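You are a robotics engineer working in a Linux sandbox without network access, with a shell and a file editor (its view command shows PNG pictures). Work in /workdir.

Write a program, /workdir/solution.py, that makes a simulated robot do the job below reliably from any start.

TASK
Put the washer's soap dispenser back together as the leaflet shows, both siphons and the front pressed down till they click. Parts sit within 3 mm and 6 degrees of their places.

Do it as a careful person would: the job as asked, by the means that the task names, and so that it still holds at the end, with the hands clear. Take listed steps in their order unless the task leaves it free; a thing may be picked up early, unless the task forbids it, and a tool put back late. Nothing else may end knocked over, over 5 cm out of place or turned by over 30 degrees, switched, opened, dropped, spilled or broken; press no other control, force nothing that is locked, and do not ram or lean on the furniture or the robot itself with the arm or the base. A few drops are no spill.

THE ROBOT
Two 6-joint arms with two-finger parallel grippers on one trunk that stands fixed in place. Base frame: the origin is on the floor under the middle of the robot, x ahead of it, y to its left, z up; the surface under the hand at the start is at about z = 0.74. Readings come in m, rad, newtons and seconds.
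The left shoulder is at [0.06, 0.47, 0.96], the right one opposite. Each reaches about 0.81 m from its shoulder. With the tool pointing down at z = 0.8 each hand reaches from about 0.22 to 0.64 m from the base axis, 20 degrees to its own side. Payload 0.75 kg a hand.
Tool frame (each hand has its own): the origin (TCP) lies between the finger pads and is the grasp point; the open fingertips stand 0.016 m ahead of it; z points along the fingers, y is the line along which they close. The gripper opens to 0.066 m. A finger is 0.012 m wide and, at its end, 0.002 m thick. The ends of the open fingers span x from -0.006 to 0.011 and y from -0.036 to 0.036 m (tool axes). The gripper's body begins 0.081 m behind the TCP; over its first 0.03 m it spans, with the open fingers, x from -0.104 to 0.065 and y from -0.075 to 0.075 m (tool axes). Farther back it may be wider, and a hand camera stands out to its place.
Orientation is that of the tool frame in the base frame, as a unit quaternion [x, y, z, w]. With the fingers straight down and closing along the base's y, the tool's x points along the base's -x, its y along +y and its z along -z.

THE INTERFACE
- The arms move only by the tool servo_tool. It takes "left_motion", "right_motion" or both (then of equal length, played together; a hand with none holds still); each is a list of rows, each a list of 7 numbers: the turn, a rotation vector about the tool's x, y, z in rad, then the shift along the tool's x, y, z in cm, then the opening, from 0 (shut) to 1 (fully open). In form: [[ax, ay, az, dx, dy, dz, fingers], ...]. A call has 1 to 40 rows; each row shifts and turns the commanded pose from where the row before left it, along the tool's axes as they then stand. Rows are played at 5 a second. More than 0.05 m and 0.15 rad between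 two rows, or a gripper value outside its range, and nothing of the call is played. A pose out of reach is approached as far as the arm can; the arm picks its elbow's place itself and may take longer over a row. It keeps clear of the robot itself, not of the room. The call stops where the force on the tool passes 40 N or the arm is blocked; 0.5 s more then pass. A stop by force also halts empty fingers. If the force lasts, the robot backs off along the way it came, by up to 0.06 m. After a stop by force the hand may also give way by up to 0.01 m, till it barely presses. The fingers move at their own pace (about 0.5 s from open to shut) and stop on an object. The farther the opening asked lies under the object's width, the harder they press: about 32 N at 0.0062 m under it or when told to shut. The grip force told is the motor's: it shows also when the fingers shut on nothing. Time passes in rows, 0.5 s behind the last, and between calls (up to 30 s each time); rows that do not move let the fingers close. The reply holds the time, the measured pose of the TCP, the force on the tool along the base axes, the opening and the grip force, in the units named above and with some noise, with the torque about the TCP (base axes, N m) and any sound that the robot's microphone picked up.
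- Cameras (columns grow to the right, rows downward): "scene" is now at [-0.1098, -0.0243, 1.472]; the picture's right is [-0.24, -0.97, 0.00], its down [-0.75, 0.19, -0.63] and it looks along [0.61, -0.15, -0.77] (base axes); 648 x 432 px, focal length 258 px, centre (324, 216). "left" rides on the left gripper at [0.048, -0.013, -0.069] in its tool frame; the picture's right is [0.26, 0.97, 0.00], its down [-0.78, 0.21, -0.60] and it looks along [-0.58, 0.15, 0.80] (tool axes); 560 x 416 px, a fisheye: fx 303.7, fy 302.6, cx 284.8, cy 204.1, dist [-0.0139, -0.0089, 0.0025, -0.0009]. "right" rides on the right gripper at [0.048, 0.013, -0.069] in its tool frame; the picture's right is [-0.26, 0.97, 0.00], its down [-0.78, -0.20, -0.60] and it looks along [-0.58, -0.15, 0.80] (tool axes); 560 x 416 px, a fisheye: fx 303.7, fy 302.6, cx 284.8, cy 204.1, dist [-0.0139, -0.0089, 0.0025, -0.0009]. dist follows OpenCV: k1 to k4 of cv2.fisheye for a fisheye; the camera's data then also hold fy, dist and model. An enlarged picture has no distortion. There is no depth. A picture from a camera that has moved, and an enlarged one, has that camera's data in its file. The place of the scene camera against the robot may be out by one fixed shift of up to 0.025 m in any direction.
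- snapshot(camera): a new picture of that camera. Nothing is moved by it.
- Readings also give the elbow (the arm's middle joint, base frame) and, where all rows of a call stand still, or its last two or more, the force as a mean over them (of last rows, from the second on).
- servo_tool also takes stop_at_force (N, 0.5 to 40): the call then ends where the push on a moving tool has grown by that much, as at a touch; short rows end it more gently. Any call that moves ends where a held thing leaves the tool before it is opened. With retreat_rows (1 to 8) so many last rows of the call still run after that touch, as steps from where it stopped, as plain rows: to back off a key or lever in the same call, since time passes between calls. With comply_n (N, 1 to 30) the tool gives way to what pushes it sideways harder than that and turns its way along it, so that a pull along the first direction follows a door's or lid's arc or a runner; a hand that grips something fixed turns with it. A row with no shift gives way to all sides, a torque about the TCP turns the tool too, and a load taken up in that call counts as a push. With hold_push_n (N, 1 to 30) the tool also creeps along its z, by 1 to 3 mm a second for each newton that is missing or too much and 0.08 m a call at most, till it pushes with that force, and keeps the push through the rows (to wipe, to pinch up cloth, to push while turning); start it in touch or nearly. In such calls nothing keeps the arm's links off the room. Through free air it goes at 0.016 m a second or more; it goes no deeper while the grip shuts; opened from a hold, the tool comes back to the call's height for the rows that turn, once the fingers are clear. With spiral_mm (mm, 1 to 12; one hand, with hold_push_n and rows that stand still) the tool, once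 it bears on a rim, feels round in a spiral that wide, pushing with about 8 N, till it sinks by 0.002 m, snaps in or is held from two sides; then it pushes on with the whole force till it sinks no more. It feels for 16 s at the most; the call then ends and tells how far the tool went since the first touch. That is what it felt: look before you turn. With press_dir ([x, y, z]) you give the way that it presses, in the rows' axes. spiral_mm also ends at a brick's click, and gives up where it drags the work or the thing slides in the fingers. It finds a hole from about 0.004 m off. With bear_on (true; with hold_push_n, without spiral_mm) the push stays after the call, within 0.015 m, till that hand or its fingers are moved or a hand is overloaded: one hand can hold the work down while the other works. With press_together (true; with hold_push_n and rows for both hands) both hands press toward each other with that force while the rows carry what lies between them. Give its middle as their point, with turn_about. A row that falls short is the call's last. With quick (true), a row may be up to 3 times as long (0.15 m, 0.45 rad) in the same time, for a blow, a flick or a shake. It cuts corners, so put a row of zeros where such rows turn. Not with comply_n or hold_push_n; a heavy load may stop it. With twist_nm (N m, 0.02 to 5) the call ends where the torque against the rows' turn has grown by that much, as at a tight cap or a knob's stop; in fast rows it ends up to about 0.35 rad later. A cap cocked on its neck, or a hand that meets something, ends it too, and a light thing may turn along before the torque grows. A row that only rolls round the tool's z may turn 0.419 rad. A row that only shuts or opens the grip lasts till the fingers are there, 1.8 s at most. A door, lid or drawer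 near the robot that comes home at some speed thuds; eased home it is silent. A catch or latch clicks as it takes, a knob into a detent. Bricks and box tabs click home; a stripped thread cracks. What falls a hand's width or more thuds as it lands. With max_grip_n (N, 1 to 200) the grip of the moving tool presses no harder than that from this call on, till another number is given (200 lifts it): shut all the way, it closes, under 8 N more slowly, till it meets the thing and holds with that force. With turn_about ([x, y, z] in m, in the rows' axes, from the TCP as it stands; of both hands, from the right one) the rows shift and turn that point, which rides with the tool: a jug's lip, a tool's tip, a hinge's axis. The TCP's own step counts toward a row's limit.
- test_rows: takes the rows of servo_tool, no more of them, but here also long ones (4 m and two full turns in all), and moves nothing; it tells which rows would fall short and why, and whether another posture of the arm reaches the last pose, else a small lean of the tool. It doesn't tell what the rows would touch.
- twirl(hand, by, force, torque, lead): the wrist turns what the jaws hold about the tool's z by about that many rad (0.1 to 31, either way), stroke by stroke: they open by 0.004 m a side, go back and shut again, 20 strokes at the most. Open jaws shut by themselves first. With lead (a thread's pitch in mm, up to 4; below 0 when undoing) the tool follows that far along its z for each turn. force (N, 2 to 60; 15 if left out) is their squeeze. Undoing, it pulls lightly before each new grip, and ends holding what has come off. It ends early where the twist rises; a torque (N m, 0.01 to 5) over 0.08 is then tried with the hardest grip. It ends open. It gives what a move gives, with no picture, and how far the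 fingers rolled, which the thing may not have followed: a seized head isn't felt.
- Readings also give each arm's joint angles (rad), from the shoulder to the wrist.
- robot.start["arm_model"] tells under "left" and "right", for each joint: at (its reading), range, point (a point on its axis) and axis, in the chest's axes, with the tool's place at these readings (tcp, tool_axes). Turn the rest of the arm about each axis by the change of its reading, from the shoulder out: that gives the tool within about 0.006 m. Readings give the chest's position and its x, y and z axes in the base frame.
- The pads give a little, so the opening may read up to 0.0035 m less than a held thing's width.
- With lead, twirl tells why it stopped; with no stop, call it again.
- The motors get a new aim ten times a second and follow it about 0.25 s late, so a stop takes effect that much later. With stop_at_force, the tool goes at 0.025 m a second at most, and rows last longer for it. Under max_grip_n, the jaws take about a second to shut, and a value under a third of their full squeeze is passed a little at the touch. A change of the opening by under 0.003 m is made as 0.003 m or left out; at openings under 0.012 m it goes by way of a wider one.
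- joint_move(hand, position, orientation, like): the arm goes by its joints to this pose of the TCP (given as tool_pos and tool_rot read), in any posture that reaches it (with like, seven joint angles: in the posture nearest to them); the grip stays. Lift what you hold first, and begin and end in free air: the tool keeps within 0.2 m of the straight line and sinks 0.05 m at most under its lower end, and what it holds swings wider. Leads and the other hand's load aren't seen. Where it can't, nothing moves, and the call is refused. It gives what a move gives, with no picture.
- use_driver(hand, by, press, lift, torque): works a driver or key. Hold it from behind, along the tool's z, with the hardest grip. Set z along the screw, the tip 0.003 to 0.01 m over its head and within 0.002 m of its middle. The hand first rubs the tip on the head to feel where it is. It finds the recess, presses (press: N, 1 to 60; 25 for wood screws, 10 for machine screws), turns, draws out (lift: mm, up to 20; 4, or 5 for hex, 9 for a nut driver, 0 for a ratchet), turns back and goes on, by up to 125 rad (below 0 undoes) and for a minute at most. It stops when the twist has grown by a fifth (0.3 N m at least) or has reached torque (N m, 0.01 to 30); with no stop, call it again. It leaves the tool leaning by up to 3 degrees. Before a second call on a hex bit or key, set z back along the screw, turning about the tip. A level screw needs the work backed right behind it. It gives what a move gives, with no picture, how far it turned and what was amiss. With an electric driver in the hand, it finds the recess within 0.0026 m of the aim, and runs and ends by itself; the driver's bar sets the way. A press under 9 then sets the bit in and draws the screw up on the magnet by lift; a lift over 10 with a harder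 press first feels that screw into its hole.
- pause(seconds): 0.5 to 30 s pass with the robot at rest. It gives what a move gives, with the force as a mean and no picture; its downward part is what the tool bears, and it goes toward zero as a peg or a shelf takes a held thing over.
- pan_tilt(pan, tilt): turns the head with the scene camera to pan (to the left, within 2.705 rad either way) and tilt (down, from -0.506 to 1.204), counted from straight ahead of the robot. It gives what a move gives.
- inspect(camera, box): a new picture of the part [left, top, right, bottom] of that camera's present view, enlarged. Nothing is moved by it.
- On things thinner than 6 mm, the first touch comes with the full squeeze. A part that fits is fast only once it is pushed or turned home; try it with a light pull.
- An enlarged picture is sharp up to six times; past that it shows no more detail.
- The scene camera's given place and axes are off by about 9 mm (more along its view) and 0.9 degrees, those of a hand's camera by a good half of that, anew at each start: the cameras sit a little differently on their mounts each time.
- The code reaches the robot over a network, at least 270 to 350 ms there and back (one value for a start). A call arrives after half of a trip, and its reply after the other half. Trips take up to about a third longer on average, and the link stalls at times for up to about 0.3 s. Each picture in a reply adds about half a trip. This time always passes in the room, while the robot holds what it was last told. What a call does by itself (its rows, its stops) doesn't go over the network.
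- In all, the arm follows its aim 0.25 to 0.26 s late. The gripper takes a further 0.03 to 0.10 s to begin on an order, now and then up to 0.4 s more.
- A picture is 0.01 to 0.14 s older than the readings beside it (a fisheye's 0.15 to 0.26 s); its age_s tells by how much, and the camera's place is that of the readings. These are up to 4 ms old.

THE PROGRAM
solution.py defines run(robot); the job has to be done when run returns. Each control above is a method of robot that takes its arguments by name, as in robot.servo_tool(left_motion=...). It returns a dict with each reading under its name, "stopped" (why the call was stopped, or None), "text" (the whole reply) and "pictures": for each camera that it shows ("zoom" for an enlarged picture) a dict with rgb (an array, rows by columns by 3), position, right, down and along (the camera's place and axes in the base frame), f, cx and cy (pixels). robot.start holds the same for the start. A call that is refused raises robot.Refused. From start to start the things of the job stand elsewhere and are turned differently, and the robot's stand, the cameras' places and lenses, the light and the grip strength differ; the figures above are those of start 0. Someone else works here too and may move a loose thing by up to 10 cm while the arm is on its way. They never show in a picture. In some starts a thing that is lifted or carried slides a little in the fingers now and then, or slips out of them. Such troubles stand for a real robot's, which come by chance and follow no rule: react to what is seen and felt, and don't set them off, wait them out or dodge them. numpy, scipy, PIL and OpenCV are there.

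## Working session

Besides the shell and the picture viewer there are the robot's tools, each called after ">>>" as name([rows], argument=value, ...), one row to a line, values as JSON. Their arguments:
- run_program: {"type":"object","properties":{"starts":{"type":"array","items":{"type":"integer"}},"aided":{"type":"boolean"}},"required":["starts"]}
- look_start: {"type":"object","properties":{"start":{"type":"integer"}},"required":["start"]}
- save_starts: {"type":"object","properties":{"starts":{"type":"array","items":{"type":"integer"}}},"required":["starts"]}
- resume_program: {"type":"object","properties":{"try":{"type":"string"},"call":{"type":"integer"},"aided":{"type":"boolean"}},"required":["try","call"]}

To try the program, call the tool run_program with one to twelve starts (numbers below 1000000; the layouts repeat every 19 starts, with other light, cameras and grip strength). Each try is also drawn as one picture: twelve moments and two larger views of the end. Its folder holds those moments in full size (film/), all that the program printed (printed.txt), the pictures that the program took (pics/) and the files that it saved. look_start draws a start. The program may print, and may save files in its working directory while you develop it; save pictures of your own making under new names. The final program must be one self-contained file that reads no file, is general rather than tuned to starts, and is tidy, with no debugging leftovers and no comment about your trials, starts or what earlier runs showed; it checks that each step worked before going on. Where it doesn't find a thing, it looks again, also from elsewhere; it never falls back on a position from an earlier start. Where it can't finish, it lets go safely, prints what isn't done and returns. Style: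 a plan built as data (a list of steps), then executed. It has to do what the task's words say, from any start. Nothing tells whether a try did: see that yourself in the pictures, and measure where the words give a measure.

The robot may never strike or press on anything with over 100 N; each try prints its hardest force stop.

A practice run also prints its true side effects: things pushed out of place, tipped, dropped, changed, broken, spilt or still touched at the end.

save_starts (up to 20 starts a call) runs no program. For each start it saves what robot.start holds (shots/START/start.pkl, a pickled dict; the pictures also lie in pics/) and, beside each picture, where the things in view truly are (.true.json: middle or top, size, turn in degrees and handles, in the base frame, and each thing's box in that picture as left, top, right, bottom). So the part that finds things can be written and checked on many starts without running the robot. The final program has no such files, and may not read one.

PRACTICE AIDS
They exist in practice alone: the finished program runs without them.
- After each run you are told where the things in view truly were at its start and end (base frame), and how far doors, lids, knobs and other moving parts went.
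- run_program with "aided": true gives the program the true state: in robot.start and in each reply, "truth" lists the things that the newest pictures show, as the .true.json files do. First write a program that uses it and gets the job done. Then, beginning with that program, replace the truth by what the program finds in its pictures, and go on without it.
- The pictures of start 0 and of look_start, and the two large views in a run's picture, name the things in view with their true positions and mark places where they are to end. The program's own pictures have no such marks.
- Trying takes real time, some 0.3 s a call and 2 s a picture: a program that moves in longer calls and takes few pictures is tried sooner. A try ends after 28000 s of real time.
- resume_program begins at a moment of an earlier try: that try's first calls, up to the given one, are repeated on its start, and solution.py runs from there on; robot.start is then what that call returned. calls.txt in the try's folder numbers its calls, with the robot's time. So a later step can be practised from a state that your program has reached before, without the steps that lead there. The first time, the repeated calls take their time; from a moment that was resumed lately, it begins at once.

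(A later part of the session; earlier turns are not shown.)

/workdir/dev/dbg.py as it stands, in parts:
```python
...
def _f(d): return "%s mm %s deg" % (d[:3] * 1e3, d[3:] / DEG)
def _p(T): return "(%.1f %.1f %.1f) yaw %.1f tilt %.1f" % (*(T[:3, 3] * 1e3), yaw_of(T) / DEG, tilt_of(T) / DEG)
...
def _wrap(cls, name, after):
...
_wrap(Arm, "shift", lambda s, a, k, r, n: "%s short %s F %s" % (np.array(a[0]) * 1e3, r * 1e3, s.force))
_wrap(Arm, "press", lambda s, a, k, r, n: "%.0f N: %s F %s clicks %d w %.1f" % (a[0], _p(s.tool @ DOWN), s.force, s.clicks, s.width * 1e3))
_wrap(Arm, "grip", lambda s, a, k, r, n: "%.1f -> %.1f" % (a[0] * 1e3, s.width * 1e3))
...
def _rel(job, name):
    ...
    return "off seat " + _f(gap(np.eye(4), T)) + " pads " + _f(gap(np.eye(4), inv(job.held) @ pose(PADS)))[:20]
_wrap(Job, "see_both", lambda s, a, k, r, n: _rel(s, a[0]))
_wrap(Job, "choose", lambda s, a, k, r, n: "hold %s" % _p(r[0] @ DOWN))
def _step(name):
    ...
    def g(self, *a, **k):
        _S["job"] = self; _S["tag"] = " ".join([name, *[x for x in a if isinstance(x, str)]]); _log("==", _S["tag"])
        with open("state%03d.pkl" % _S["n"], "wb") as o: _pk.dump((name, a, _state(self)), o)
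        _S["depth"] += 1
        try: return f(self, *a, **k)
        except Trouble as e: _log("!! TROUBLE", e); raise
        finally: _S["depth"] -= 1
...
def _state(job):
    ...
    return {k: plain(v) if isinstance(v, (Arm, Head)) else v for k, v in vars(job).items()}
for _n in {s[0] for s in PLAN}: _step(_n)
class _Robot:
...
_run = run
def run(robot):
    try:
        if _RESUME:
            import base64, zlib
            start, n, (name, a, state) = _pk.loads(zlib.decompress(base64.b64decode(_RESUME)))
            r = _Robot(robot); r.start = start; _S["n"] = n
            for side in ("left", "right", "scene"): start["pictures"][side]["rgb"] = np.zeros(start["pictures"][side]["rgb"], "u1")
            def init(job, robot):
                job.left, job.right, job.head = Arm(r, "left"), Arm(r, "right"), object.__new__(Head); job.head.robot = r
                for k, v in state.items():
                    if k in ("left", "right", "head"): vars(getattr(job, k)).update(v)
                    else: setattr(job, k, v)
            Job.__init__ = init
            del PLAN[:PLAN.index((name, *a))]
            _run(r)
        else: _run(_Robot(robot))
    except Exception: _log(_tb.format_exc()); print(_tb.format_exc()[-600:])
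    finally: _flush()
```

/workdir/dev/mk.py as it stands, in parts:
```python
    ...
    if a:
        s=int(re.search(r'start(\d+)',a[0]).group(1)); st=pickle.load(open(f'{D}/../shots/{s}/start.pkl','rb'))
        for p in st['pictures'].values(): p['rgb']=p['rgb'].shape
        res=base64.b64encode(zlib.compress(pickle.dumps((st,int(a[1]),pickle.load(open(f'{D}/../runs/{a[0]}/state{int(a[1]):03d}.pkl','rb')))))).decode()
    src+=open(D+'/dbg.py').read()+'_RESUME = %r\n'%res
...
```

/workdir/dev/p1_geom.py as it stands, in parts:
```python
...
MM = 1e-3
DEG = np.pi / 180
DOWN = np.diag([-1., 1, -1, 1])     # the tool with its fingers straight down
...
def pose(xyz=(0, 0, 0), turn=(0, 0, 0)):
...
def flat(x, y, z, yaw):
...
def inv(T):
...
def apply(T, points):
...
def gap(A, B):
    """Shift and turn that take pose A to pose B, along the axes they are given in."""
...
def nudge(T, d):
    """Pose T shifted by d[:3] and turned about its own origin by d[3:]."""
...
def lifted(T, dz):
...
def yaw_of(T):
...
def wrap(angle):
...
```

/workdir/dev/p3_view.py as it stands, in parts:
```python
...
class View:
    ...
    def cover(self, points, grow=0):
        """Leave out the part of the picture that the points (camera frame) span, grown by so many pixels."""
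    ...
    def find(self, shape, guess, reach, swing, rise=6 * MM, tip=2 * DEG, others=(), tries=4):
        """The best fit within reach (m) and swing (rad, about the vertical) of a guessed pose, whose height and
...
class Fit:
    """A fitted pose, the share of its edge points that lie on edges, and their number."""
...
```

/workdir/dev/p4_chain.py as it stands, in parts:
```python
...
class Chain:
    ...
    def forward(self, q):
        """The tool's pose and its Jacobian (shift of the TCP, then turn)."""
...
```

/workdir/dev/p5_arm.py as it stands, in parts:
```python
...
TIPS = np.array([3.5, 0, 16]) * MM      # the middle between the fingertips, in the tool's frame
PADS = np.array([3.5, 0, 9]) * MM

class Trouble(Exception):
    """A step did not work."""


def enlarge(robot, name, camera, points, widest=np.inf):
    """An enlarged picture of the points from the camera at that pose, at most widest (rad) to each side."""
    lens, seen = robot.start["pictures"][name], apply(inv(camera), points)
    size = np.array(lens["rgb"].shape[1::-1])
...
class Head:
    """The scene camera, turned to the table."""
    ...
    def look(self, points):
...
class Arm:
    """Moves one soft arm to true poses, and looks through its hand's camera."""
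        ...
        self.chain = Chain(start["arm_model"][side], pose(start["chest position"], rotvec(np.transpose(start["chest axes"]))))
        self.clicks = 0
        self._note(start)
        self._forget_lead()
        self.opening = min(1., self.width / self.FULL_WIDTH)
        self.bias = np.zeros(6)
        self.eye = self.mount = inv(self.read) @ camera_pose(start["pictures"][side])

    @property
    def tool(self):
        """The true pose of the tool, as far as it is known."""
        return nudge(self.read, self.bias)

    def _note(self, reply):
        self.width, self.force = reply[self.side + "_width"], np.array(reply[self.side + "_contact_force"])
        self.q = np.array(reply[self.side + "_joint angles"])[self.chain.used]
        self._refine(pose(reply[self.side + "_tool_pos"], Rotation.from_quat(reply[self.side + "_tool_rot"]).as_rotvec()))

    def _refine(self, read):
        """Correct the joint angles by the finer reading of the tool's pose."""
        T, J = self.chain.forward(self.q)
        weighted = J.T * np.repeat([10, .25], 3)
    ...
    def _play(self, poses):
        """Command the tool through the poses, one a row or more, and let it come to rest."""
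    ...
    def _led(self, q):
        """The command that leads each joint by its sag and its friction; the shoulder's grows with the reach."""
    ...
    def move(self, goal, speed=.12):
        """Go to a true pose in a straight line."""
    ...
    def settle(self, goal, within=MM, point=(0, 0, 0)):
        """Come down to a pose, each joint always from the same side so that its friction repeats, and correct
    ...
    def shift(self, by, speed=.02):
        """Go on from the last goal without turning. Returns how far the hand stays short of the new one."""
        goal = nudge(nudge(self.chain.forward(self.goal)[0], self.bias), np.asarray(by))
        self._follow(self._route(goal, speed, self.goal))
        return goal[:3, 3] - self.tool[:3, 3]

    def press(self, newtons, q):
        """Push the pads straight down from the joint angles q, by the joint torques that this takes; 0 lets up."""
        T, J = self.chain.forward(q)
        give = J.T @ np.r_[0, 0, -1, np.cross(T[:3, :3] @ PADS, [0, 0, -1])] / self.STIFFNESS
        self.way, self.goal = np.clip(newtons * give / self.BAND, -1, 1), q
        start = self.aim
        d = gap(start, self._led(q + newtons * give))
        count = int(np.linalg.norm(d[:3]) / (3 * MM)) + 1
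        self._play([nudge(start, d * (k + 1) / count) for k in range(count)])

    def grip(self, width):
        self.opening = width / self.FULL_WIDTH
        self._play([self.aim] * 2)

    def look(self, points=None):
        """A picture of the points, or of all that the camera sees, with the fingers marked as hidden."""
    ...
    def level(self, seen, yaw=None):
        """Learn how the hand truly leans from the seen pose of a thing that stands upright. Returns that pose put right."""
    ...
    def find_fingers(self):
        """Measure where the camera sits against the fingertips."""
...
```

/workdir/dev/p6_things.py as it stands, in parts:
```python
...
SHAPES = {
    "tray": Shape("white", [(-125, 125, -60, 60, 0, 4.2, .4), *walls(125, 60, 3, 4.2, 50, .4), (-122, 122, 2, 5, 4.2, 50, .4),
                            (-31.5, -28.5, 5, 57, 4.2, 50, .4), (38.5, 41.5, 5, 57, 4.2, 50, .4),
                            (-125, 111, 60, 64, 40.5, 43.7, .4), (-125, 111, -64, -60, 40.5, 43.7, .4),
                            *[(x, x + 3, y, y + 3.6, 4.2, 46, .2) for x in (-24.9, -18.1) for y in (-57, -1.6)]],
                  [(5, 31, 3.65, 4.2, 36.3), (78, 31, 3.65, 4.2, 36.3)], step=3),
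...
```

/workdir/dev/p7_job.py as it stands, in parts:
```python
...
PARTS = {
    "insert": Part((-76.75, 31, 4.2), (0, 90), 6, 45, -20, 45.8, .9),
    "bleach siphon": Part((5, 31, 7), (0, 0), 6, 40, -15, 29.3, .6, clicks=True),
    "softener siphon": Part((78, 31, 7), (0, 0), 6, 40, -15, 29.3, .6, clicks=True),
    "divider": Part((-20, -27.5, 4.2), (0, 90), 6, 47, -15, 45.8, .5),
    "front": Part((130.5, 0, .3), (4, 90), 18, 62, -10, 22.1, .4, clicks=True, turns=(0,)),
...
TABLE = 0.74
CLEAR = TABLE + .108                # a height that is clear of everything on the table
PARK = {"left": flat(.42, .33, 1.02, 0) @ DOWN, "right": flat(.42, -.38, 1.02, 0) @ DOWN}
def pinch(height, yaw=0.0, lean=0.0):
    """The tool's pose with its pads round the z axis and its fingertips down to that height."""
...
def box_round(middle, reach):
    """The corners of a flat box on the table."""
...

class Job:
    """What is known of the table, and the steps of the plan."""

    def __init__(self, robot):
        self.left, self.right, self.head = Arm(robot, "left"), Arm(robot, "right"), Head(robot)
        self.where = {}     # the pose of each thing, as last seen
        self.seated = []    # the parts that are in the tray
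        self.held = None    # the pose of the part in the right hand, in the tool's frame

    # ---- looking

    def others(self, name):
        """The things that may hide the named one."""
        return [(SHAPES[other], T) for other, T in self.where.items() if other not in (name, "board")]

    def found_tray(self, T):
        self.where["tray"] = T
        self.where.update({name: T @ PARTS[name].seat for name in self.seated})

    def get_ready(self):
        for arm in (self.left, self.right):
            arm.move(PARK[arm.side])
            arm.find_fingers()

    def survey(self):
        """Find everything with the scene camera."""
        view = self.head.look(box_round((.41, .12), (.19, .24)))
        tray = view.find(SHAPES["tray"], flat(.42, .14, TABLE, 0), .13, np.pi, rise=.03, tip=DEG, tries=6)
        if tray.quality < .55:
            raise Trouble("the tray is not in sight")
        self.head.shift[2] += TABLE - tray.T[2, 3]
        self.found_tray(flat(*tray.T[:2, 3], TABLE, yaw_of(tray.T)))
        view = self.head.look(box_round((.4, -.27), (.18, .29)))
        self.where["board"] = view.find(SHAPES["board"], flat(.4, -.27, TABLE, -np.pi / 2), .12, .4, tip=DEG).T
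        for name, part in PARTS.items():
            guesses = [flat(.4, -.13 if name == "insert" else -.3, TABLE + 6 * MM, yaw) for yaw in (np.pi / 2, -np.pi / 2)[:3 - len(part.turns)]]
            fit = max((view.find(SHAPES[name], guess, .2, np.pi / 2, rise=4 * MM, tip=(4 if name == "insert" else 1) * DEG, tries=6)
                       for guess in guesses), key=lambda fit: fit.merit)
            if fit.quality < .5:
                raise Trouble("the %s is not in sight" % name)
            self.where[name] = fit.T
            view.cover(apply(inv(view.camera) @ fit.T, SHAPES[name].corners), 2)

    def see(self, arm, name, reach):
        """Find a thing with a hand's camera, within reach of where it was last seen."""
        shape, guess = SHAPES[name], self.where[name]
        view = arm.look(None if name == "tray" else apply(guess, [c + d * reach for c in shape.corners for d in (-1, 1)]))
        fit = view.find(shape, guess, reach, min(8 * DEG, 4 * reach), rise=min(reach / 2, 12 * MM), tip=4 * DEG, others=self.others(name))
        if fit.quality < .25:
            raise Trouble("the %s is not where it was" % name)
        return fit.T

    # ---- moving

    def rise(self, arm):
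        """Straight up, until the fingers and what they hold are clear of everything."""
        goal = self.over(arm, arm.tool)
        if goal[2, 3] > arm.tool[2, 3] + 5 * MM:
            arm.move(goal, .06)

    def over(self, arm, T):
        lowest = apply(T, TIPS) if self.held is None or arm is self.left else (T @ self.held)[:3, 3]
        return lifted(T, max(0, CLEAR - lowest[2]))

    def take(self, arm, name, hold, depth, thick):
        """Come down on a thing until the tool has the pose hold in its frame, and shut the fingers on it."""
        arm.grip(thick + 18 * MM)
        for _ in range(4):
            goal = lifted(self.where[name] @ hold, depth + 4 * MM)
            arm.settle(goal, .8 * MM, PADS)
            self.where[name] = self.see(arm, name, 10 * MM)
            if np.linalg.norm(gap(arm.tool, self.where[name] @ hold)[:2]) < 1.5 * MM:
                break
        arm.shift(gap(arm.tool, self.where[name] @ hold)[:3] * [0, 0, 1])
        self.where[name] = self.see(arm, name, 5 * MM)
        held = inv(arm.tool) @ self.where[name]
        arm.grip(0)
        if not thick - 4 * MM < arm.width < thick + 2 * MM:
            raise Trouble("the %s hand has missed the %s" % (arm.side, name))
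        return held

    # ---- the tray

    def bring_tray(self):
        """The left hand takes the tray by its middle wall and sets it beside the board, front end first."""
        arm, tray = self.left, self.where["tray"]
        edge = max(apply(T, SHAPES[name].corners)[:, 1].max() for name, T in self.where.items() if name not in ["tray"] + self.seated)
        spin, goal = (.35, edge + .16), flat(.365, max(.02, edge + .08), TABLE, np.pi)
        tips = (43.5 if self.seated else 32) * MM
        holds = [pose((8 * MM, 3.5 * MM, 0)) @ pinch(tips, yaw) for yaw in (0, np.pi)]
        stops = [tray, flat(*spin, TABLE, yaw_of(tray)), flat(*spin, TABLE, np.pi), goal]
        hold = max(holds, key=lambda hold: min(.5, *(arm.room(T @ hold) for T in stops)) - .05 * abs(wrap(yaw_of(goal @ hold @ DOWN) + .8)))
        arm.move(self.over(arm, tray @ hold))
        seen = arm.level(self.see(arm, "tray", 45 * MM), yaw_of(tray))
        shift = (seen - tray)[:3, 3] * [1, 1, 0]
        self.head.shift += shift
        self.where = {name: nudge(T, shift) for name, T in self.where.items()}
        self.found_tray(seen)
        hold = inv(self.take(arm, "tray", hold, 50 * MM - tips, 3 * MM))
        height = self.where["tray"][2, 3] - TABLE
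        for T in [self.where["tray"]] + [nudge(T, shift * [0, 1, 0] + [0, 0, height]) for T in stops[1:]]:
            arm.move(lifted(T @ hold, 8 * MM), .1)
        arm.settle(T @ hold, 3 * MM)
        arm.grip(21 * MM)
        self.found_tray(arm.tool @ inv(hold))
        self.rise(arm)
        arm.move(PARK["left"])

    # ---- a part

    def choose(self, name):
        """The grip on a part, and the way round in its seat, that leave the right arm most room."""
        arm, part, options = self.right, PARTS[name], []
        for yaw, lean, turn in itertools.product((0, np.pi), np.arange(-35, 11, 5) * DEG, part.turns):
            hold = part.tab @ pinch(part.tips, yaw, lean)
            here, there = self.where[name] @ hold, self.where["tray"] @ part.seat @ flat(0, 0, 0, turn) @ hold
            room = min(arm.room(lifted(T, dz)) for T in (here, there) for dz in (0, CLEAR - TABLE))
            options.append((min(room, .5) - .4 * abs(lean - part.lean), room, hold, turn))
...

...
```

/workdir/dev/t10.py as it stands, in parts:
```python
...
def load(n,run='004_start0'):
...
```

View /tmp/a.jpg

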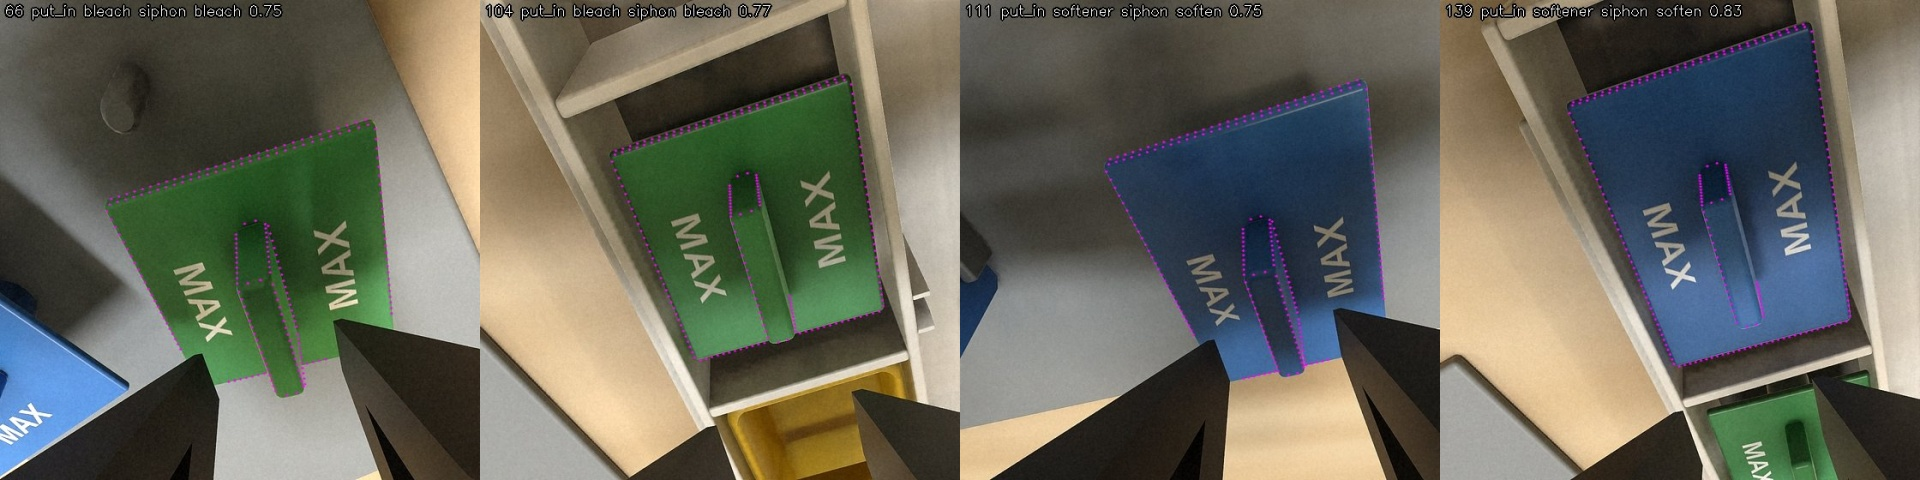

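```bash
cd /workdir/dev; cp p7_job.py old_p7_v1.txt; python3 - <<'E'
s=open('p5_arm.py').read()
a=s.index("    def press(self"); b=s.index("    def grip(self")
s=s[:a]+'''    def _bear(self, newtons, q, trim=0):
        """Lead the joints from the angles q by the torques that push the pads straight down with that force."""
        T, J = self.chain.forward(q)
        give = newtons * J.T @ np.r_[0, 0, -1, np.cross(T[:3, :3] @ PADS, [0, 0, -1])] / self.STIFFNESS
        self.way, self.goal = np.clip(give / self.BAND, -1, 1), q
        d = gap(self.aim, self._led(q + give + trim))
        count = int(np.linalg.norm(d[:3]) / (3 * MM)) + 1
        self._play([nudge(self.aim, d * (k + 1) / count) for k in range(count)])

    def press(self, most, deepest):
        """Push down harder and harder, keeping the hand from turning, until it clicks, the force is most (N)
        or the hand has sunk by deepest (m); then let up. Returns whether it clicked."""
        start, q, trim, clicks = self.read, self.q, np.zeros(6), self.clicks
        for newtons in np.arange(4, most + 1, 2):
            last = self.clicks > clicks
            self._bear(newtons, q, trim)
            sunk = start[2, 3] - self.read[2, 3]
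            q = q + np.linalg.solve(self.chain.forward(q)[1], gap(self.chain.forward(q)[0], lifted(start, -sunk)))
            trim[3:] += .8 * (q - self.q)[3:]
            if last or sunk > deepest or -self.force[2] * -1 > 35:
                break
        self._bear(0, self.q)
        return self.clicks > clicks

'''.replace("-self.force[2] * -1","self.force[2]")+s[b:]
s=s.replace('''class Trouble(Exception):
    """A step did not work."""
''','''class Trouble(Exception):
    """A step did not work; lost names the thing that has to be looked for."""

    def __init__(self, text, lost=None):
        super().__init__(text)
        self.lost = lost
''')
open('p5_arm.py','w').write(s)

s=open('p7_job.py').read()
a=s.index("class Job:")
s=s[:a]+'''class Job:
    """What is known of the table, and the steps of the plan."""

    def __init__(self, robot):
        self.left, self.right, self.head = Arm(robot, "left"), Arm(robot, "right"), Head(robot)
        self.where = {}     # the pose of each thing, as last seen
        self.seated = []    # the parts that are in the tray
        self.clicked = []   # those of them that have been heard to click
        self.load = None    # the part in the right hand
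        self.held = None    # its pose in the tool's frame

    # ---- looking

    def others(self, name):
        """The things that may hide the named one."""
        return [(SHAPES[other], T) for other, T in self.where.items() if other != name]

    def found(self, name, T):
        self.where[name] = T
        if name == "tray":
            self.where.update({part: T @ PARTS[part].seat for part in self.seated})

    def scan(self, view, name, middle, reach):
        """The best fit of a thing that stands upright, turned any way, within reach of a spot."""
        if name == "tray":
            return view.find(SHAPES[name], flat(*middle, TABLE, 0), reach, np.pi, rise=.03, tip=DEG, tries=6)
        guesses = [flat(*middle, TABLE + 4 * MM, yaw) for yaw in (np.pi / 2, -np.pi / 2)[:3 - len(PARTS[name].turns)]]
        return max((view.find(SHAPES[name], guess, reach, np.pi / 2, rise=5 * MM, tip=(4 if name == "insert" else 1) * DEG, tries=6)
                    for guess in guesses), key=lambda fit: fit.merit)

    def views(self, name):
        """Pictures to look for a thing in, each with the middle and the reach of what it covers."""
        if name in self.where:
            spot = self.where[name][:2, 3]
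            yield self.head.look(box_round(spot, .13 + SHAPES[name].bounds[1, [0, 0]] / 2)), spot, .13
        for spot in ((.4, 0), (.4, -.3), (.4, .3)):
            yield self.head.look(box_round(spot, (.22, .24))), spot, .2
        for arm, spot in ((self.right, (.38, -.35)), (self.right, (.38, -.1)), (self.left, (.38, .15))):
            arm.move(flat(spot[0] - .08, spot[1], TABLE + .22, 0) @ DOWN)
            view = arm.look()
            arm.move(PARK[arm.side])
            yield view, spot, .16

    def search(self, name):
        """Look for a thing from one place after another."""
        for view, spot, reach in self.views(name):
            for other, T in self.where.items():
                if other not in (name, "tray") and name != "tray":
                    view.cover(apply(inv(view.camera) @ T, SHAPES[other].corners), 2)
            fit = self.scan(view, name, spot, reach)
            if fit.quality > .5:
                return self.found(name, fit.T)
        raise Trouble("the %s is not in sight" % name, name)

    def survey(self):
        """Find everything with the scene camera."""
        fit = self.scan(self.head.look(box_round((.41, .12), (.19, .24))), "tray", (.42, .14), .13)
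        self.found("tray", fit.T) if fit.quality > .55 else self.search("tray")
        tray = self.where["tray"]
        self.head.shift[2] += TABLE - tray[2, 3]
        self.found("tray", flat(*tray[:2, 3], TABLE, yaw_of(tray)))
        view = self.head.look(box_round((.4, -.27), (.18, .29)))
        self.board = view.find(SHAPES["board"], flat(.4, -.27, TABLE, -np.pi / 2), .12, .4, tip=DEG).T
        for name in PARTS:
            fit = self.scan(view, name, (.4, -.13 if name == "insert" else -.3), .2)
            self.found(name, fit.T) if fit.quality > .5 else self.search(name)
            view.cover(apply(inv(view.camera) @ self.where[name], SHAPES[name].corners), 2)

    def find_near(self, view, name, reach, tip=4 * DEG):
        """Find a thing in a hand's picture within reach of where it was last seen, or else farther off."""
        shape, others = SHAPES[name], self.others(name)
        fit = view.find(shape, self.where[name], reach, min(8 * DEG, 4 * reach), rise=min(reach / 2, 12 * MM), tip=tip, others=others)
        if fit.quality < .55:
            far = view.find(shape, self.where[name], .1, 30 * DEG, rise=8 * MM, tip=2 * DEG, others=others)
            if far.merit > 1.3 * fit.merit and np.linalg.norm(gap(fit.T, far.T)[:3]) > 8 * MM:
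                fit = Fit(far.T, 0, 0)
        if fit.quality < .3:
            raise Trouble("the %s is not where it was" % name, name)
        return fit.T

    def see(self, arm, name, reach):
        """Take a picture of a thing with a hand's camera and find it there."""
        points = apply(self.where[name], [c + d * reach for c in SHAPES[name].corners for d in (-1, 1)])
        return self.find_near(arm.look(None if name == "tray" else points), name, reach)

    # ---- moving

    def over(self, arm, T):
        """The pose raised until the fingers and what they hold are clear of everything."""
        lowest = apply(T, TIPS)[2]
        if self.load and arm is self.right:
            lowest = apply(T @ self.held, SHAPES[self.load].corners)[:, 2].min()
        return lifted(T, max(0, CLEAR - lowest))

    def rise(self, arm):
        goal = self.over(arm, arm.tool)
        if goal[2, 3] > arm.tool[2, 3] + 5 * MM:
            arm.move(goal, .06)

    def take(self, arm, name, hold, depth, thick):
        """Come down on a thing until the tool has the pose hold in its frame, and shut the fingers on it."""
        arm.grip(thick + 18 * MM)
        for _ in range(4):
            goal = lifted(self.where[name] @ hold, depth + 4 * MM)
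            arm.settle(goal, .8 * MM, PADS)
            self.found(name, self.see(arm, name, 10 * MM))
            if np.linalg.norm(gap(arm.tool, self.where[name] @ hold)[:2]) < 1.5 * MM:
                break
        arm.shift(gap(arm.tool, self.where[name] @ hold)[:3] * [0, 0, 1])
        self.found(name, self.see(arm, name, 5 * MM))
        if np.linalg.norm(gap(arm.tool, self.where[name] @ hold)[:3]) > 6 * MM:
            raise Trouble("the %s hand has not got round the %s" % (arm.side, name))
        held = inv(arm.tool) @ self.where[name]
        arm.grip(0)
        if not thick - 2.5 * MM < arm.width < thick + 2 * MM:
            raise Trouble("the %s hand has missed the %s" % (arm.side, name), name)
        return held

    def clear_away(self):
        """Open the hands that carry nothing and move both out of the way."""
        if self.load and self.right.width < 2 * MM:
            self.where[self.load] = self.right.tool @ self.held
            self.load = None
        for arm in (self.left, self.right):
            if arm.opening == 0 and not (self.load and arm is self.right):
                arm.grip(arm.width + 16 * MM)
            self.rise(arm)
            if np.linalg.norm(gap(arm.tool, PARK[arm.side])[:3]) > .03:
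                arm.move(PARK[arm.side])

    def get_ready(self):
        self.clear_away()
        for arm in (self.left, self.right):
            arm.find_fingers()

    def recover(self, trouble):
        """Back off after a trouble, and find again what has gone."""
        self.clear_away()
        if trouble.lost:
            self.search(trouble.lost)

    # ---- the tray

    def bring_tray(self):
        """The left hand takes the tray by its middle wall and sets it beside the board, front end first."""
        arm, tray = self.left, self.where["tray"]
        loose = [(SHAPES[name], self.where[name]) for name in PARTS if name not in self.seated + [self.load]]
        edge = max(apply(T, shape.corners)[:, 1].max() for shape, T in loose + [(SHAPES["board"], self.board)])
        spin, goal = (.35, edge + .16), flat(.365, max(.02, edge + .08), TABLE, np.pi)
        tips = (43.5 if self.seated else 32) * MM
        holds = [pose((8 * MM, 3.5 * MM, 0)) @ pinch(tips, yaw) for yaw in (0, np.pi)]
        stops = [tray, flat(*spin, TABLE, yaw_of(tray)), flat(*spin, TABLE, np.pi), goal]
        hold = max(holds, key=lambda hold: min(.5, *(arm.room(T @ hold) for T in stops)) - .05 * abs(wrap(yaw_of(goal @ hold @ DOWN) + .8)))
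        arm.move(self.over(arm, tray @ hold))
        self.found("tray", arm.level(self.see(arm, "tray", 45 * MM), yaw_of(tray)))
        shift = (self.where["tray"] - tray)[:3, 3] * [1, 1, 0]
        hold = inv(self.take(arm, "tray", hold, 50 * MM - tips, 3 * MM))
        height = self.where["tray"][2, 3] - TABLE
        for T in [self.where["tray"]] + [nudge(T, shift * [0, 1, 0] + [0, 0, height]) for T in stops[1:]]:
            arm.move(lifted(T @ hold, 8 * MM), .1)
        arm.settle(T @ hold, 3 * MM)
        self.found("tray", goal)
        self.clear_away()
        self.search("tray")
        miss = gap(self.where["tray"], goal)
        if np.hypot(*miss[:2]) > .03 or abs(miss[5]) > 12 * DEG:
            raise Trouble("the tray has not come along")

    # ---- a part

    def choose(self, name):
        """The grip on a part that leaves the right arm most room, both where it lies and at its seat."""
        arm, part, options = self.right, PARTS[name], []
        for yaw, lean in itertools.product((0, np.pi), np.arange(-35, 11, 5) * DEG):
            hold = part.tab @ pinch(part.tips, yaw, lean)
            room = min(self.room(self.where[name] @ hold), self.seat_for(name, hold)[0])
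            options.append((min(room, .5) - .4 * abs(lean - part.lean), room, hold))
        return max(options, key=lambda option: option[0])[1:]

    def room(self, T):
        return min(self.right.room(lifted(T, dz)) for dz in (0, CLEAR - TABLE))

    def seat_for(self, name, hold):
        """The way round in its seat (tray's frame) that leaves the arm most room with that grip, and that room."""
        seats = [PARTS[name].seat @ flat(0, 0, 0, turn) for turn in PARTS[name].turns]
        return max(((self.room(self.where["tray"] @ seat @ hold), seat) for seat in seats), key=lambda option: option[0])

    def pinched(self, name, held):
        """The pose in the hand with the tab flat between the pads."""
        tab = held @ PARTS[name].tab
        across = tab[:3, 1] * np.sign(tab[1, 1])
        held = pose(PADS, np.cross(across, [0, 1, 0])) @ pose(-PADS) @ held
        return nudge(held, np.array([0, -(held @ PARTS[name].tab)[1, 3], 0]))

    def check_load(self):
        if self.right.width < 2 * MM:
            raise Trouble("the %s has slipped out of the fingers" % self.load, self.load)

    def see_load(self, view):
        """Find how the part lies between the pads: it may have slid or swung there."""
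        arm, name, fits = self.right, self.load, []
        for drop, swing in itertools.product((0, 6 * MM, 12 * MM), (0, -9 * DEG, 9 * DEG)):
            slip = pose(PADS + drop * -arm.tool[2, :3], (0, swing, 0)) @ pose(-PADS)
            start = inv(arm.eye) @ self.pinched(name, slip @ self.held)
            lever = np.eye(6)
            lever[:3, 3:] = np.cross(apply(inv(arm.eye), PADS) - start[:3, 3], np.eye(3))
            axes = np.kron(np.eye(2), arm.eye[:3, :3]) @ lever
            belief = axes.T @ np.diag(np.array([3 * MM, .7 * MM, 3 * MM, .7 * DEG, 5 * DEG, .7 * DEG]) ** -2.) @ axes
            fits.append(view.fit(SHAPES[name], start, belief, [(SHAPES["tray"], inv(view.camera) @ self.where["tray"])]))
            if fits[0].quality > .65:
                break
        fit = max(fits, key=lambda fit: fit.quality + .08 * (fit is fits[0]))
        if fit.quality < .25:
            raise Trouble("the %s is not seen in the hand" % name)
        self.held = arm.eye @ fit.T
        self.where[name] = arm.tool @ self.held

    def see_both(self, reach):
        """Look at the held part and the tray in one picture."""
        self.check_load()
        arm, first = self.right, reach > 10 * MM
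        view = arm.look()
        self.see_load(view)
        tray = self.find_near(view, "tray", reach, (3 if first else .4) * DEG)
        self.found("tray", arm.level(tray) if first else tray)

    def fetch(self, name):
        """Take a part by its tab and lift it."""
        arm, part = self.right, PARTS[name]
        room, hold = self.choose(name)
        if room < 0:
            self.clear_away()
            self.bring_tray()
            room, hold = self.choose(name)
        arm.grip(part.thick + 18 * MM)
        arm.move(self.over(arm, self.where[name] @ hold))
        self.found(name, self.see(arm, name, 35 * MM))
        self.held = self.pinched(name, self.take(arm, name, hold, SHAPES[name].bounds[1, 2] - part.tips, part.thick))
        self.load = name
        self.rise(arm)
        self.check_load()

    def line_up(self, seat):
        """Hold the part just over where it meets the tray. Returns its height over the seat."""
        arm, part = self.right, PARTS[self.load]
        for height in (20 * MM,) + (3 * MM,) * 5:
            above = pose((0, 0, part.entry + height)) @ seat
            arm.settle(self.where["tray"] @ above @ inv(self.held), part.within * (.6 if height < 5 * MM else 3), self.held[:3, 3])
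            self.see_both(6 * MM)
            miss = gap(arm.tool @ self.held, self.where["tray"] @ above)
            if height < 5 * MM and np.hypot(*miss[:2]) < part.within and np.linalg.norm(miss[3:]) < DEG:
                break
        return part.entry + height - miss[2]

    def lower(self):
        """Carry the part to the tray and let it down into its seat; where it catches, try again a little aside."""
        arm, name, part = self.right, self.load, PARTS[self.load]
        room, seat = self.seat_for(name, inv(self.held))
        if room < 0:
            self.clear_away()
            self.bring_tray()
            room, seat = self.seat_for(name, inv(self.held))
        arm.move(self.over(arm, self.where["tray"] @ pose((0, 50 * MM, 0)) @ seat @ inv(self.held)))
        self.see_both(30 * MM)
        arm.move(self.over(arm, self.where["tray"] @ seat @ inv(self.held)))
        for aside in ASIDE:
            height = self.line_up(pose(1.5 * part.within * np.array([*aside, 0])) @ seat)
            top = arm.tool[2, 3]
            if arm.shift([0, 0, part.entry - 9 * MM - height])[2] > -4 * MM and arm.shift([0, 0, 9 * MM - part.entry])[2] > -6 * MM:
                return self.check_load()
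            arm.shift([0, 0, top + 8 * MM - arm.goal_pose[2, 3]])
            self.see_both(6 * MM)
        raise Trouble("the %s does not go into its seat" % name)

    def off_seat(self, name):
        """Look at a part in the tray. Returns how far (m) and by what turn (rad) it is off its seat."""
        arm, part = self.right, PARTS[name]
        self.found("tray", arm.level(self.see(arm, "tray", 10 * MM)))
        self.found(name, self.see(arm, name, 10 * MM))
        return min((gap(self.where["tray"] @ part.seat @ flat(0, 0, 0, turn), self.where[name]) for turn in part.turns),
                   key=lambda miss: abs(miss[5]))

    def put_in(self, name):
        arm, part = self.right, PARTS[name]
        if self.load is None:
            self.fetch(name)
        self.lower()
        self.where[name], self.load = arm.tool @ self.held, None
        if arm.press(34 if part.clicks else 4, 10 * MM):
            self.clicked.append(name)
        arm.grip(part.thick + 14 * MM)
        self.rise(arm)
        miss = self.off_seat(name)
        if np.hypot(*miss[:2]) > 3 * MM or miss[2] > 4 * MM or np.linalg.norm(miss[3:]) > 6 * DEG:
            raise Trouble("the %s is not in its seat" % name)
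        if part.clicks and name not in self.clicked:
            raise Trouble("the %s has not clicked" % name)
        self.seated.append(name)


ASIDE = [(0, 0), (0, 0), (0, 1), (0, -1), (1, 0), (-1, 0), (0, 2), (0, -2), (1, 1), (-1, -1)]

PLAN = [
    ("get_ready",),
    ("survey",),
    ("bring_tray",),
    ("put_in", "insert"),
    ("put_in", "bleach siphon"),
    ("put_in", "softener siphon"),
    ("put_in", "divider"),
    ("put_in", "front"),
    ("clear_away",),
]
TRIES = 3


def run(robot):
    job = Job(robot)
    for step, *things in PLAN:
        trouble = None
        for _ in range(TRIES):
            try:
                if trouble:
                    job.recover(trouble)
                getattr(job, step)(*things)
                break
            except Trouble as new:
                trouble = new
                print("Trouble:", trouble)
        else:
            print("Not done:", step, *things)
            return
'''
open('p7_job.py','w').write(s)
s=open('p5_arm.py').read()
s=s.replace('''    def _note(self, reply):''','''    @property
    def goal_pose(self):
        """The true pose that the tool was last sent to."""
        return nudge(self.chain.forward(self.goal)[0], self.bias)

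    def _note(self, reply):''',1)
s=s.replace("goal = nudge(nudge(self.chain.forward(self.goal)[0], self.bias), np.asarray(by))","goal = nudge(self.goal_pose, np.asarray(by))")
open('p5_arm.py','w').write(s)

s=open('dbg.py').read()
s=s.replace('''_wrap(Arm, "press", lambda s, a, k, r, n: "%.0f N''','''_wrap(Arm, "press", lambda s, a, k, r, n: "clicked %s after %d" % (r, n))
_wrap(Arm, "_bear", lambda s, a, k, r, n: "%.0f N''')
s=s.replace('''lambda s, a, k, r, n: _rel(s, a[0]))''','''lambda s, a, k, r, n: _rel(s, s.load))
_wrap(Job, "off_seat", lambda s, a, k, r, n: "%s %s" % (a[0], _f(r)))
_wrap(Job, "line_up", lambda s, a, k, r, n: "%d calls" % n)''')
s=s.replace('''"hold %s" % _p(r[0] @ DOWN))''','''"room %.2f hold %s" % (r[0], _p(r[1] @ DOWN)))''')
s=s.replace('''for _n in {s[0] for s in PLAN}: _step(_n)''','''for _n in {s[0] for s in PLAN} - {"clear_away"} | {"recover"}: _step(_n)''')
s=s.replace('''        with open("state%03d.pkl" % _S["n"], "wb") as o: _pk.dump((name, a, _state(self)), o)''','''        if _S["depth"] == 0:
            with open("state%03d.pkl" % _S["n"], "wb") as o: _pk.dump((name, [x if isinstance(x, str) else (str(x), x.lost) for x in a], _state(self), _S.get("step")), o)
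            if name != "recover": _S["step"] = (name, *a)''')
s=s.replace("start, n, (name, a, state) = ","start, n, (name, a, state, step) = ")
s=s.replace('''            Job.__init__ = init
            del PLAN[:PLAN.index((name, *a))]
''','''                if name == "recover": _S["step"] = step; job.recover(Trouble(*a[0]))
            Job.__init__ = init
            del PLAN[:PLAN.index(step if name == "recover" else (name, *a))]
''')
s=s.replace('''        else: _run(_Robot(robot))''','''        else:
            with open("start.pkl", "wb") as o: _pk.dump({**{k: v for k, v in robot.start.items() if k != "truth"}, "pictures": {k: {**v, "rgb": v["rgb"].shape} for k, v in robot.start["pictures"].items()}}, o)
            _run(_Robot(robot))''')
s=s.replace('''            r = _Robot(robot); r.start = start; _S["n"] = n
''','''            r = _Robot(robot); r.start = start; _S["n"] = n
            with open("start.pkl", "wb") as o: _pk.dump(start, o)
''')
open('dbg.py','w').write(s)
s=open('mk.py').read()
a=s.index("        s=int(re"); b=s.index("        res=base64")
s=s[:a]+"        st=pickle.load(open(f'{D}/../runs/{a[0]}/start.pkl','rb'))\n"+s[b:]
open('mk.py','w').write(s)
E
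cat > sm.py <<'E'
"""sm.py FROM [TO]: short summaries"""
import sys,glob,re
lo=int(sys.argv[1]); hi=int(sys.argv[2]) if len(sys.argv)>2 else 9999
for r in sorted(glob.glob('/workdir/runs/*')):
    n=r.split('/')[-1]
    if not n[:3].isdigit() or not lo<=int(n[:3])<=hi: continue
    try: L=open(r+'/log.txt').read().splitlines()
    except OSError: print(n,'no log'); continue
    print('#',n,L[-1][:9] if L else ''); cur=''; q={}; out=[]
    def flush():
        global cur,q,out
        if cur and (q or out): print('  ',cur,' '.join('%s%.2f'%kv for kv in q.items()),'|',' '.join(out))
        q={}; out=[]
    lastf=''
    for l in L:
        t=l[10:].strip()
        if t.startswith('=='): flush(); cur=l[:3]+' '+t[3:].replace('put_in ','')[:8]
        elif m:=re.match(r'(find|fit) (\w+).* q([\d.]+)',t):
            k='h' if m[1]=='fit' else 't' if m[2]=='tray' else 'p'; q[k]=min(q.get(k,1),float(m[3]))
        elif t.startswith('!!'): out.append('@%s %s'%(l[:3],t[11:]))
        elif t.startswith('line_up'): out.append('L'+t.split()[1])
        elif t.startswith('shift') and out and out[-1][0] in 'Ls': out.append('s'+re.search(r'short \[(.*?)\]',t)[1].split()[-1])
        elif t.startswith('_bear') and not t.startswith('_bear 0'): lastf=t.split()[1]
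        elif t.startswith('press'): out.append(('click' if 'True' in t else 'press')+lastf)
        elif t.startswith('off_seat'): out.append(re.sub(r'\s+',' ',t[t.index('['):]).replace('[ ','['))
        elif t.startswith('>') and 'heard: snap' not in t: out.append('@%s %s'%(l[:3],t[:70]))
        elif 'Traceback' in t or 'Error' in l: out.append(l[:100])
    flush()
E
python3 mk.py
```

```text
(no output)
```

>>> run_program(starts=[1,2,3,4])

```text
start 1: the program ran to its end; ended at 907 s after 347 calls; force stops 0; side effects: sd divider is still touched; sd divider does not stay where it was left; picture: runs/023_start1/film.png
truly, at the start (base frame, m): soap dispenser middle [0.395, 0.146, 0.765], turned 0.0 degrees; soap divider middle [0.356, -0.314, 0.778], turned -93.0 degrees; prewash insert middle [0.42, -0.095, 0.778], turned 134.0 degrees; bleach siphon middle [0.331, -0.256, 0.774], turned 141.0 degrees; softener siphon middle [0.404, -0.243, 0.774], turned -93.0 degrees; dispenser front middle [0.353, -0.388, 0.786], turned -93.0 degrees; draining board middle [0.359, -0.256, 0.752], turned -93.0 degrees; network plug middle [0.516, -0.488, 0.746], turned 90.0 degrees
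truly, at the end (base frame, m): soap dispenser middle [0.354, 0.01, 0.765], turned 180.0 degrees; soap divider middle [0.375, 0.026, 0.832], turned -178.0 degrees; prewash insert middle [0.43, -0.022, 0.776], turned -180.0 degrees; bleach siphon middle [0.349, -0.021, 0.775], turned 0.0 degrees; softener siphon middle [0.276, -0.021, 0.775], turned 180.0 degrees; dispenser front middle [0.353, -0.387, 0.786], turned -93.0 degrees; draining board middle [0.36, -0.255, 0.752], turned -93.0 degrees; teal t-shirt middle [0.579, 0.483, 0.781], its own corners (two of the hem, then the upper outer ends) [[0.644, 0.483, 0.746], [0.583, 0.481, 0.746], [0.545, 0.577, 0.746], [0.63, 0.402, 0.746]], the middle of its top edge [0.504, 0.512, 0.751], 18% lying open; dispenser leaflet middle [0.743, 0.055, 0.873], turned -88.0 degrees; washing tub middle [0.665, 0.49, 0.777], turned 0.0 degrees; orange t-shirt middle [0.746, 0.495, 0.783], its own corners (two of the hem, then the upper outer ends) [[0.766, 0.54, 0.746], [0.76, 0.473, 0.747], [0.77, 0.413, 0.746], [0.709, 0.561, 0.746]], the middle of its top edge [0.761, 0.45, 0.793], 16% lying open
truly, parts that move: bottom letter boxes door turns from 0 (shut) to 105 (open) degrees: 0 at the start, 0 to 0 on the way, 0 at the end; third letter boxes door turns from 0 (shut) to 105 (open) degrees: 0 at the start, 0 to 0 on the way, 0 at the end
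others)
  File "solution.py", line 1136, in _findw
    self._in += 1; t = _time.process_time(); F = _find(self, shape, guess, *a, **k); self._in -= 1
                                                 ~~~~~^^^^^^^^^^^^^^^^^^^^^^^^^^^^^
  File "solution.py", line 329, in find
    for T in self.search(shape, guesses, 1.15 * reach / count, others, 12 * tries, cell):
             ~~~~~~~~~~~^^^^^^^^^^^^^^^^^^^^^^^^^^^^^^^^^^^^^^^^^^^^^^^^^^^^^^^^^^^^^^^^
  File "solution.py", line 356, in search
    score = np.zeros((2 * n + 1, 2 * n + 1), np.float32)
ValueError: negative dimensions are not allowed

start 2: the program ran to its end; ended at 1334 s after 504 calls; force stops 2, the hardest at 40 N; side effects: none; picture: runs/023_start2/film.png
truly, at the start (base frame, m): soap dispenser middle [0.378, 0.171, 0.765], turned -103.0 degrees; soap divider middle [0.366, -0.328, 0.778], turned -100.0 degrees; prewash insert middle [0.314, -0.148, 0.778], turned -109.0 degrees; bleach siphon middle [0.335, -0.249, 0.774], turned -100.0 degrees; softener siphon middle [0.422, -0.263, 0.774], turned -100.0 degrees; dispenser front middle [0.353, -0.401, 0.786], turned -100.0 degrees; draining board middle [0.376, -0.271, 0.752], turned -100.0 degrees
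truly, at the end (base frame, m): soap dispenser middle [0.4, 0.029, 0.765], turned -172.0 degrees; soap divider middle [0.416, 0.059, 0.776], turned -172.0 degrees; prewash insert middle [0.479, 0.008, 0.776], turned -172.0 degrees; bleach siphon middle [0.4, -0.002, 0.775], turned -172.0 degrees; softener siphon middle [0.328, -0.012, 0.775], turned -172.0 degrees; dispenser front middle [0.271, 0.011, 0.78], turned -172.0 degrees; bottom letter boxes door middle [0.497, -0.656, 1.07], turned to 0.0 degrees (shut 0.0, open 105.0); draining board middle [0.375, -0.271, 0.752], turned -100.0 degrees; network plug middle [0.516, -0.488, 0.746], turned 90.0 degrees; network plug middle [0.516, -0.532, 0.746], turned 90.0 degrees; teal t-shirt middle [0.58, 0.483, 0.781], its own corners (two of the hem, then the upper outer ends) [[0.644, 0.483, 0.746], [0.583, 0.48, 0.746], [0.545, 0.577, 0.746], [0.63, 0.402, 0.746]], the middle of its top edge [0.505, 0.512, 0.751], 18% lying open; third letter boxes door middle [0.497, -0.656, 1.21], turned to 0.0 degrees (shut 0.0, open 105.0); power plug middle [0.518, -0.588, 0.745], turned 90.0 degrees; blue network lead middle [0.648, -0.51, 0.743]; power plug middle [0.518, -0.632, 0.745], turned 90.0 degrees; washing tub middle [0.665, 0.49, 0.777], turned 0.0 degrees
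truly, parts that move: bottom letter boxes door turns from 0 (shut) to 105 (open) degrees: 0 at the start, 0 to 0 on the way, 0 at the end; third letter boxes door turns from 0 (shut) to 105 (open) degrees: 0 at the start, 0 to 0 on the way, 0 at the end
Trouble: the right hand was stopped: stopped in row 3 (right hand): the force on the tool passed its limit at 40 N (the readings are from after the stop); the commanded pose is now the measured one
Trouble: the right hand was stopped: stopped in row 10 (right hand): the force on the tool passed its limit at 40 N (the readings are from after the stop); the commanded pose is now the measured one

start 3: the program ran to its end; ended at 890 s after 336 calls; force stops 0; side effects: sd front is still touched; picture: runs/023_start3/film.png
truly, at the start (base frame, m): soap dispenser middle [0.393, 0.175, 0.765], turned 146.0 degrees; soap divider middle [0.414, -0.297, 0.778], turned -95.0 degrees; prewash insert middle [0.37, -0.101, 0.778], turned 151.0 degrees; bleach siphon middle [0.393, -0.239, 0.774], turned -100.0 degrees; softener siphon middle [0.464, -0.229, 0.774], turned -95.0 degrees; dispenser front middle [0.406, -0.371, 0.786], turned -95.0 degrees; draining board middle [0.419, -0.24, 0.752], turned -95.0 degrees
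truly, at the end (base frame, m): soap dispenser middle [0.412, -0.506, 0.956], turned 91.0 degrees; soap divider middle [0.442, -0.526, 0.96], turned 91.0 degrees; prewash insert middle [0.385, -0.583, 0.966], turned 91.0 degrees; bleach siphon middle [0.383, -0.502, 0.972], turned 91.0 degrees; softener siphon middle [0.382, -0.43, 0.977], turned 90.0 degrees; dispenser front middle [0.413, -0.376, 0.981], turned 91.0 degrees; bottom letter boxes door middle [0.547, -0.606, 1.07], turned to 0.0 degrees (shut 0.0, open 105.0); draining board middle [0.419, -0.239, 0.752], turned -95.0 degrees; network plug middle [0.566, -0.438, 0.746], turned 90.0 degrees; network plug middle [0.566, -0.482, 0.746], turned 90.0 degrees; third letter boxes door middle [0.547, -0.606, 1.21], turned to 0.0 degrees (shut 0.0, open 105.0); teal t-shirt middle [0.63, 0.533, 0.781], its own corners (two of the hem, then the upper outer ends) [[0.694, 0.533, 0.746], [0.633, 0.53, 0.746], [0.595, 0.627, 0.746], [0.68, 0.452, 0.746]], the middle of its top edge [0.555, 0.562, 0.751], 18% lying open; blue network lead middle [0.698, -0.46, 0.743]; black power lead middle [0.698, -0.56, 0.742]; washing tub middle [0.715, 0.54, 0.777], turned 0.0 degrees
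truly, parts that move: bottom letter boxes door turns from 0 (shut) to 105 (open) degrees: 0 at the start, 0 to 0 on the way, 0 at the end; third letter boxes door turns from 0 (shut) to 105 (open) degrees: 0 at the start, 0 to 0 on the way, 0 at the end
Trouble: the front is not in its seat
Trouble: the tray is not where it was
Trouble: the tray is not in sight
Not done: put_in front

start 4: the program ran to its end; ended at 831 s after 317 calls; force stops 3, the hardest at 40 N; side effects: sd front is still touched; picture: runs/023_start4/film.png
truly, at the start (base frame, m): soap dispenser middle [0.412, 0.12, 0.765], turned -8.0 degrees; soap divider middle [0.412, -0.342, 0.778], turned -87.0 degrees; prewash insert middle [0.351, -0.148, 0.778], turned -33.0 degrees; bleach siphon middle [0.365, -0.271, 0.774], turned -87.0 degrees; softener siphon middle [0.437, -0.256, 0.774], turned -106.0 degrees; dispenser front middle [0.416, -0.416, 0.786], turned -87.0 degrees; draining board middle [0.41, -0.284, 0.752], turned -87.0 degrees
truly, at the end (base frame, m): soap dispenser middle [0.357, 0.016, 0.765], turned 179.0 degrees; soap divider middle [0.378, 0.042, 0.776], turned -1.0 degrees; prewash insert middle [0.434, -0.017, 0.776], turned -1.0 degrees; bleach siphon middle [0.352, -0.015, 0.775], turned 179.0 degrees; softener siphon middle [0.279, -0.013, 0.775], turned 178.0 degrees; dispenser front middle [0.23, 0.023, 0.83], turned 180.0 degrees; teal t-shirt middle [0.58, 0.483, 0.781], its own corners (two of the hem, then the upper outer ends) [[0.644, 0.483, 0.746], [0.583, 0.48, 0.746], [0.545, 0.577, 0.746], [0.63, 0.402, 0.746]], the middle of its top edge [0.505, 0.512, 0.751], 18% lying open; draining board middle [0.41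, -0.283, 0.752], turned -88.0 degrees; washing tub middle [0.665, 0.49, 0.777], turned 0.0 degrees; orange t-shirt middle [0.746, 0.495, 0.783], its own corners (two of the hem, then the upper outer ends) [[0.766, 0.539, 0.746], [0.761, 0.473, 0.747], [0.77, 0.412, 0.746], [0.709, 0.56, 0.746]], the middle of its top edge [0.761, 0.449, 0.793], 16% lying open
truly, parts that move: bottom letter boxes door turns from 0 (shut) to 105 (open) degrees: 0 at the start, 0 to 0 on the way, 0 at the end; third letter boxes door turns from 0 (shut) to 105 (open) degrees: 0 at the start, 0 to 0 on the way, 0 at the end
Trouble: the right hand was stopped: stopped in row 9 (right hand): the held thing left the tool; the commanded pose is now the measured one
Trouble: the divider is not where it was
Trouble: the right hand was stopped: stopped in row 8 (right hand): the force on the tool passed its limit at 40 N (the readings are from after the stop); the commanded pose is now the measured one
Trouble: the right hand was stopped: stopped in row 9 (right hand): the force on the tool passed its limit at 40 N (the readings are from after the stop); the commanded pose is now the measured one
Trouble: the right hand was stopped: stopped in row 10 (right hand): the force on the tool passed its limit at 40 N (the readings are from after the stop); the commanded pose is now the measured one
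Not done: put_in front
```

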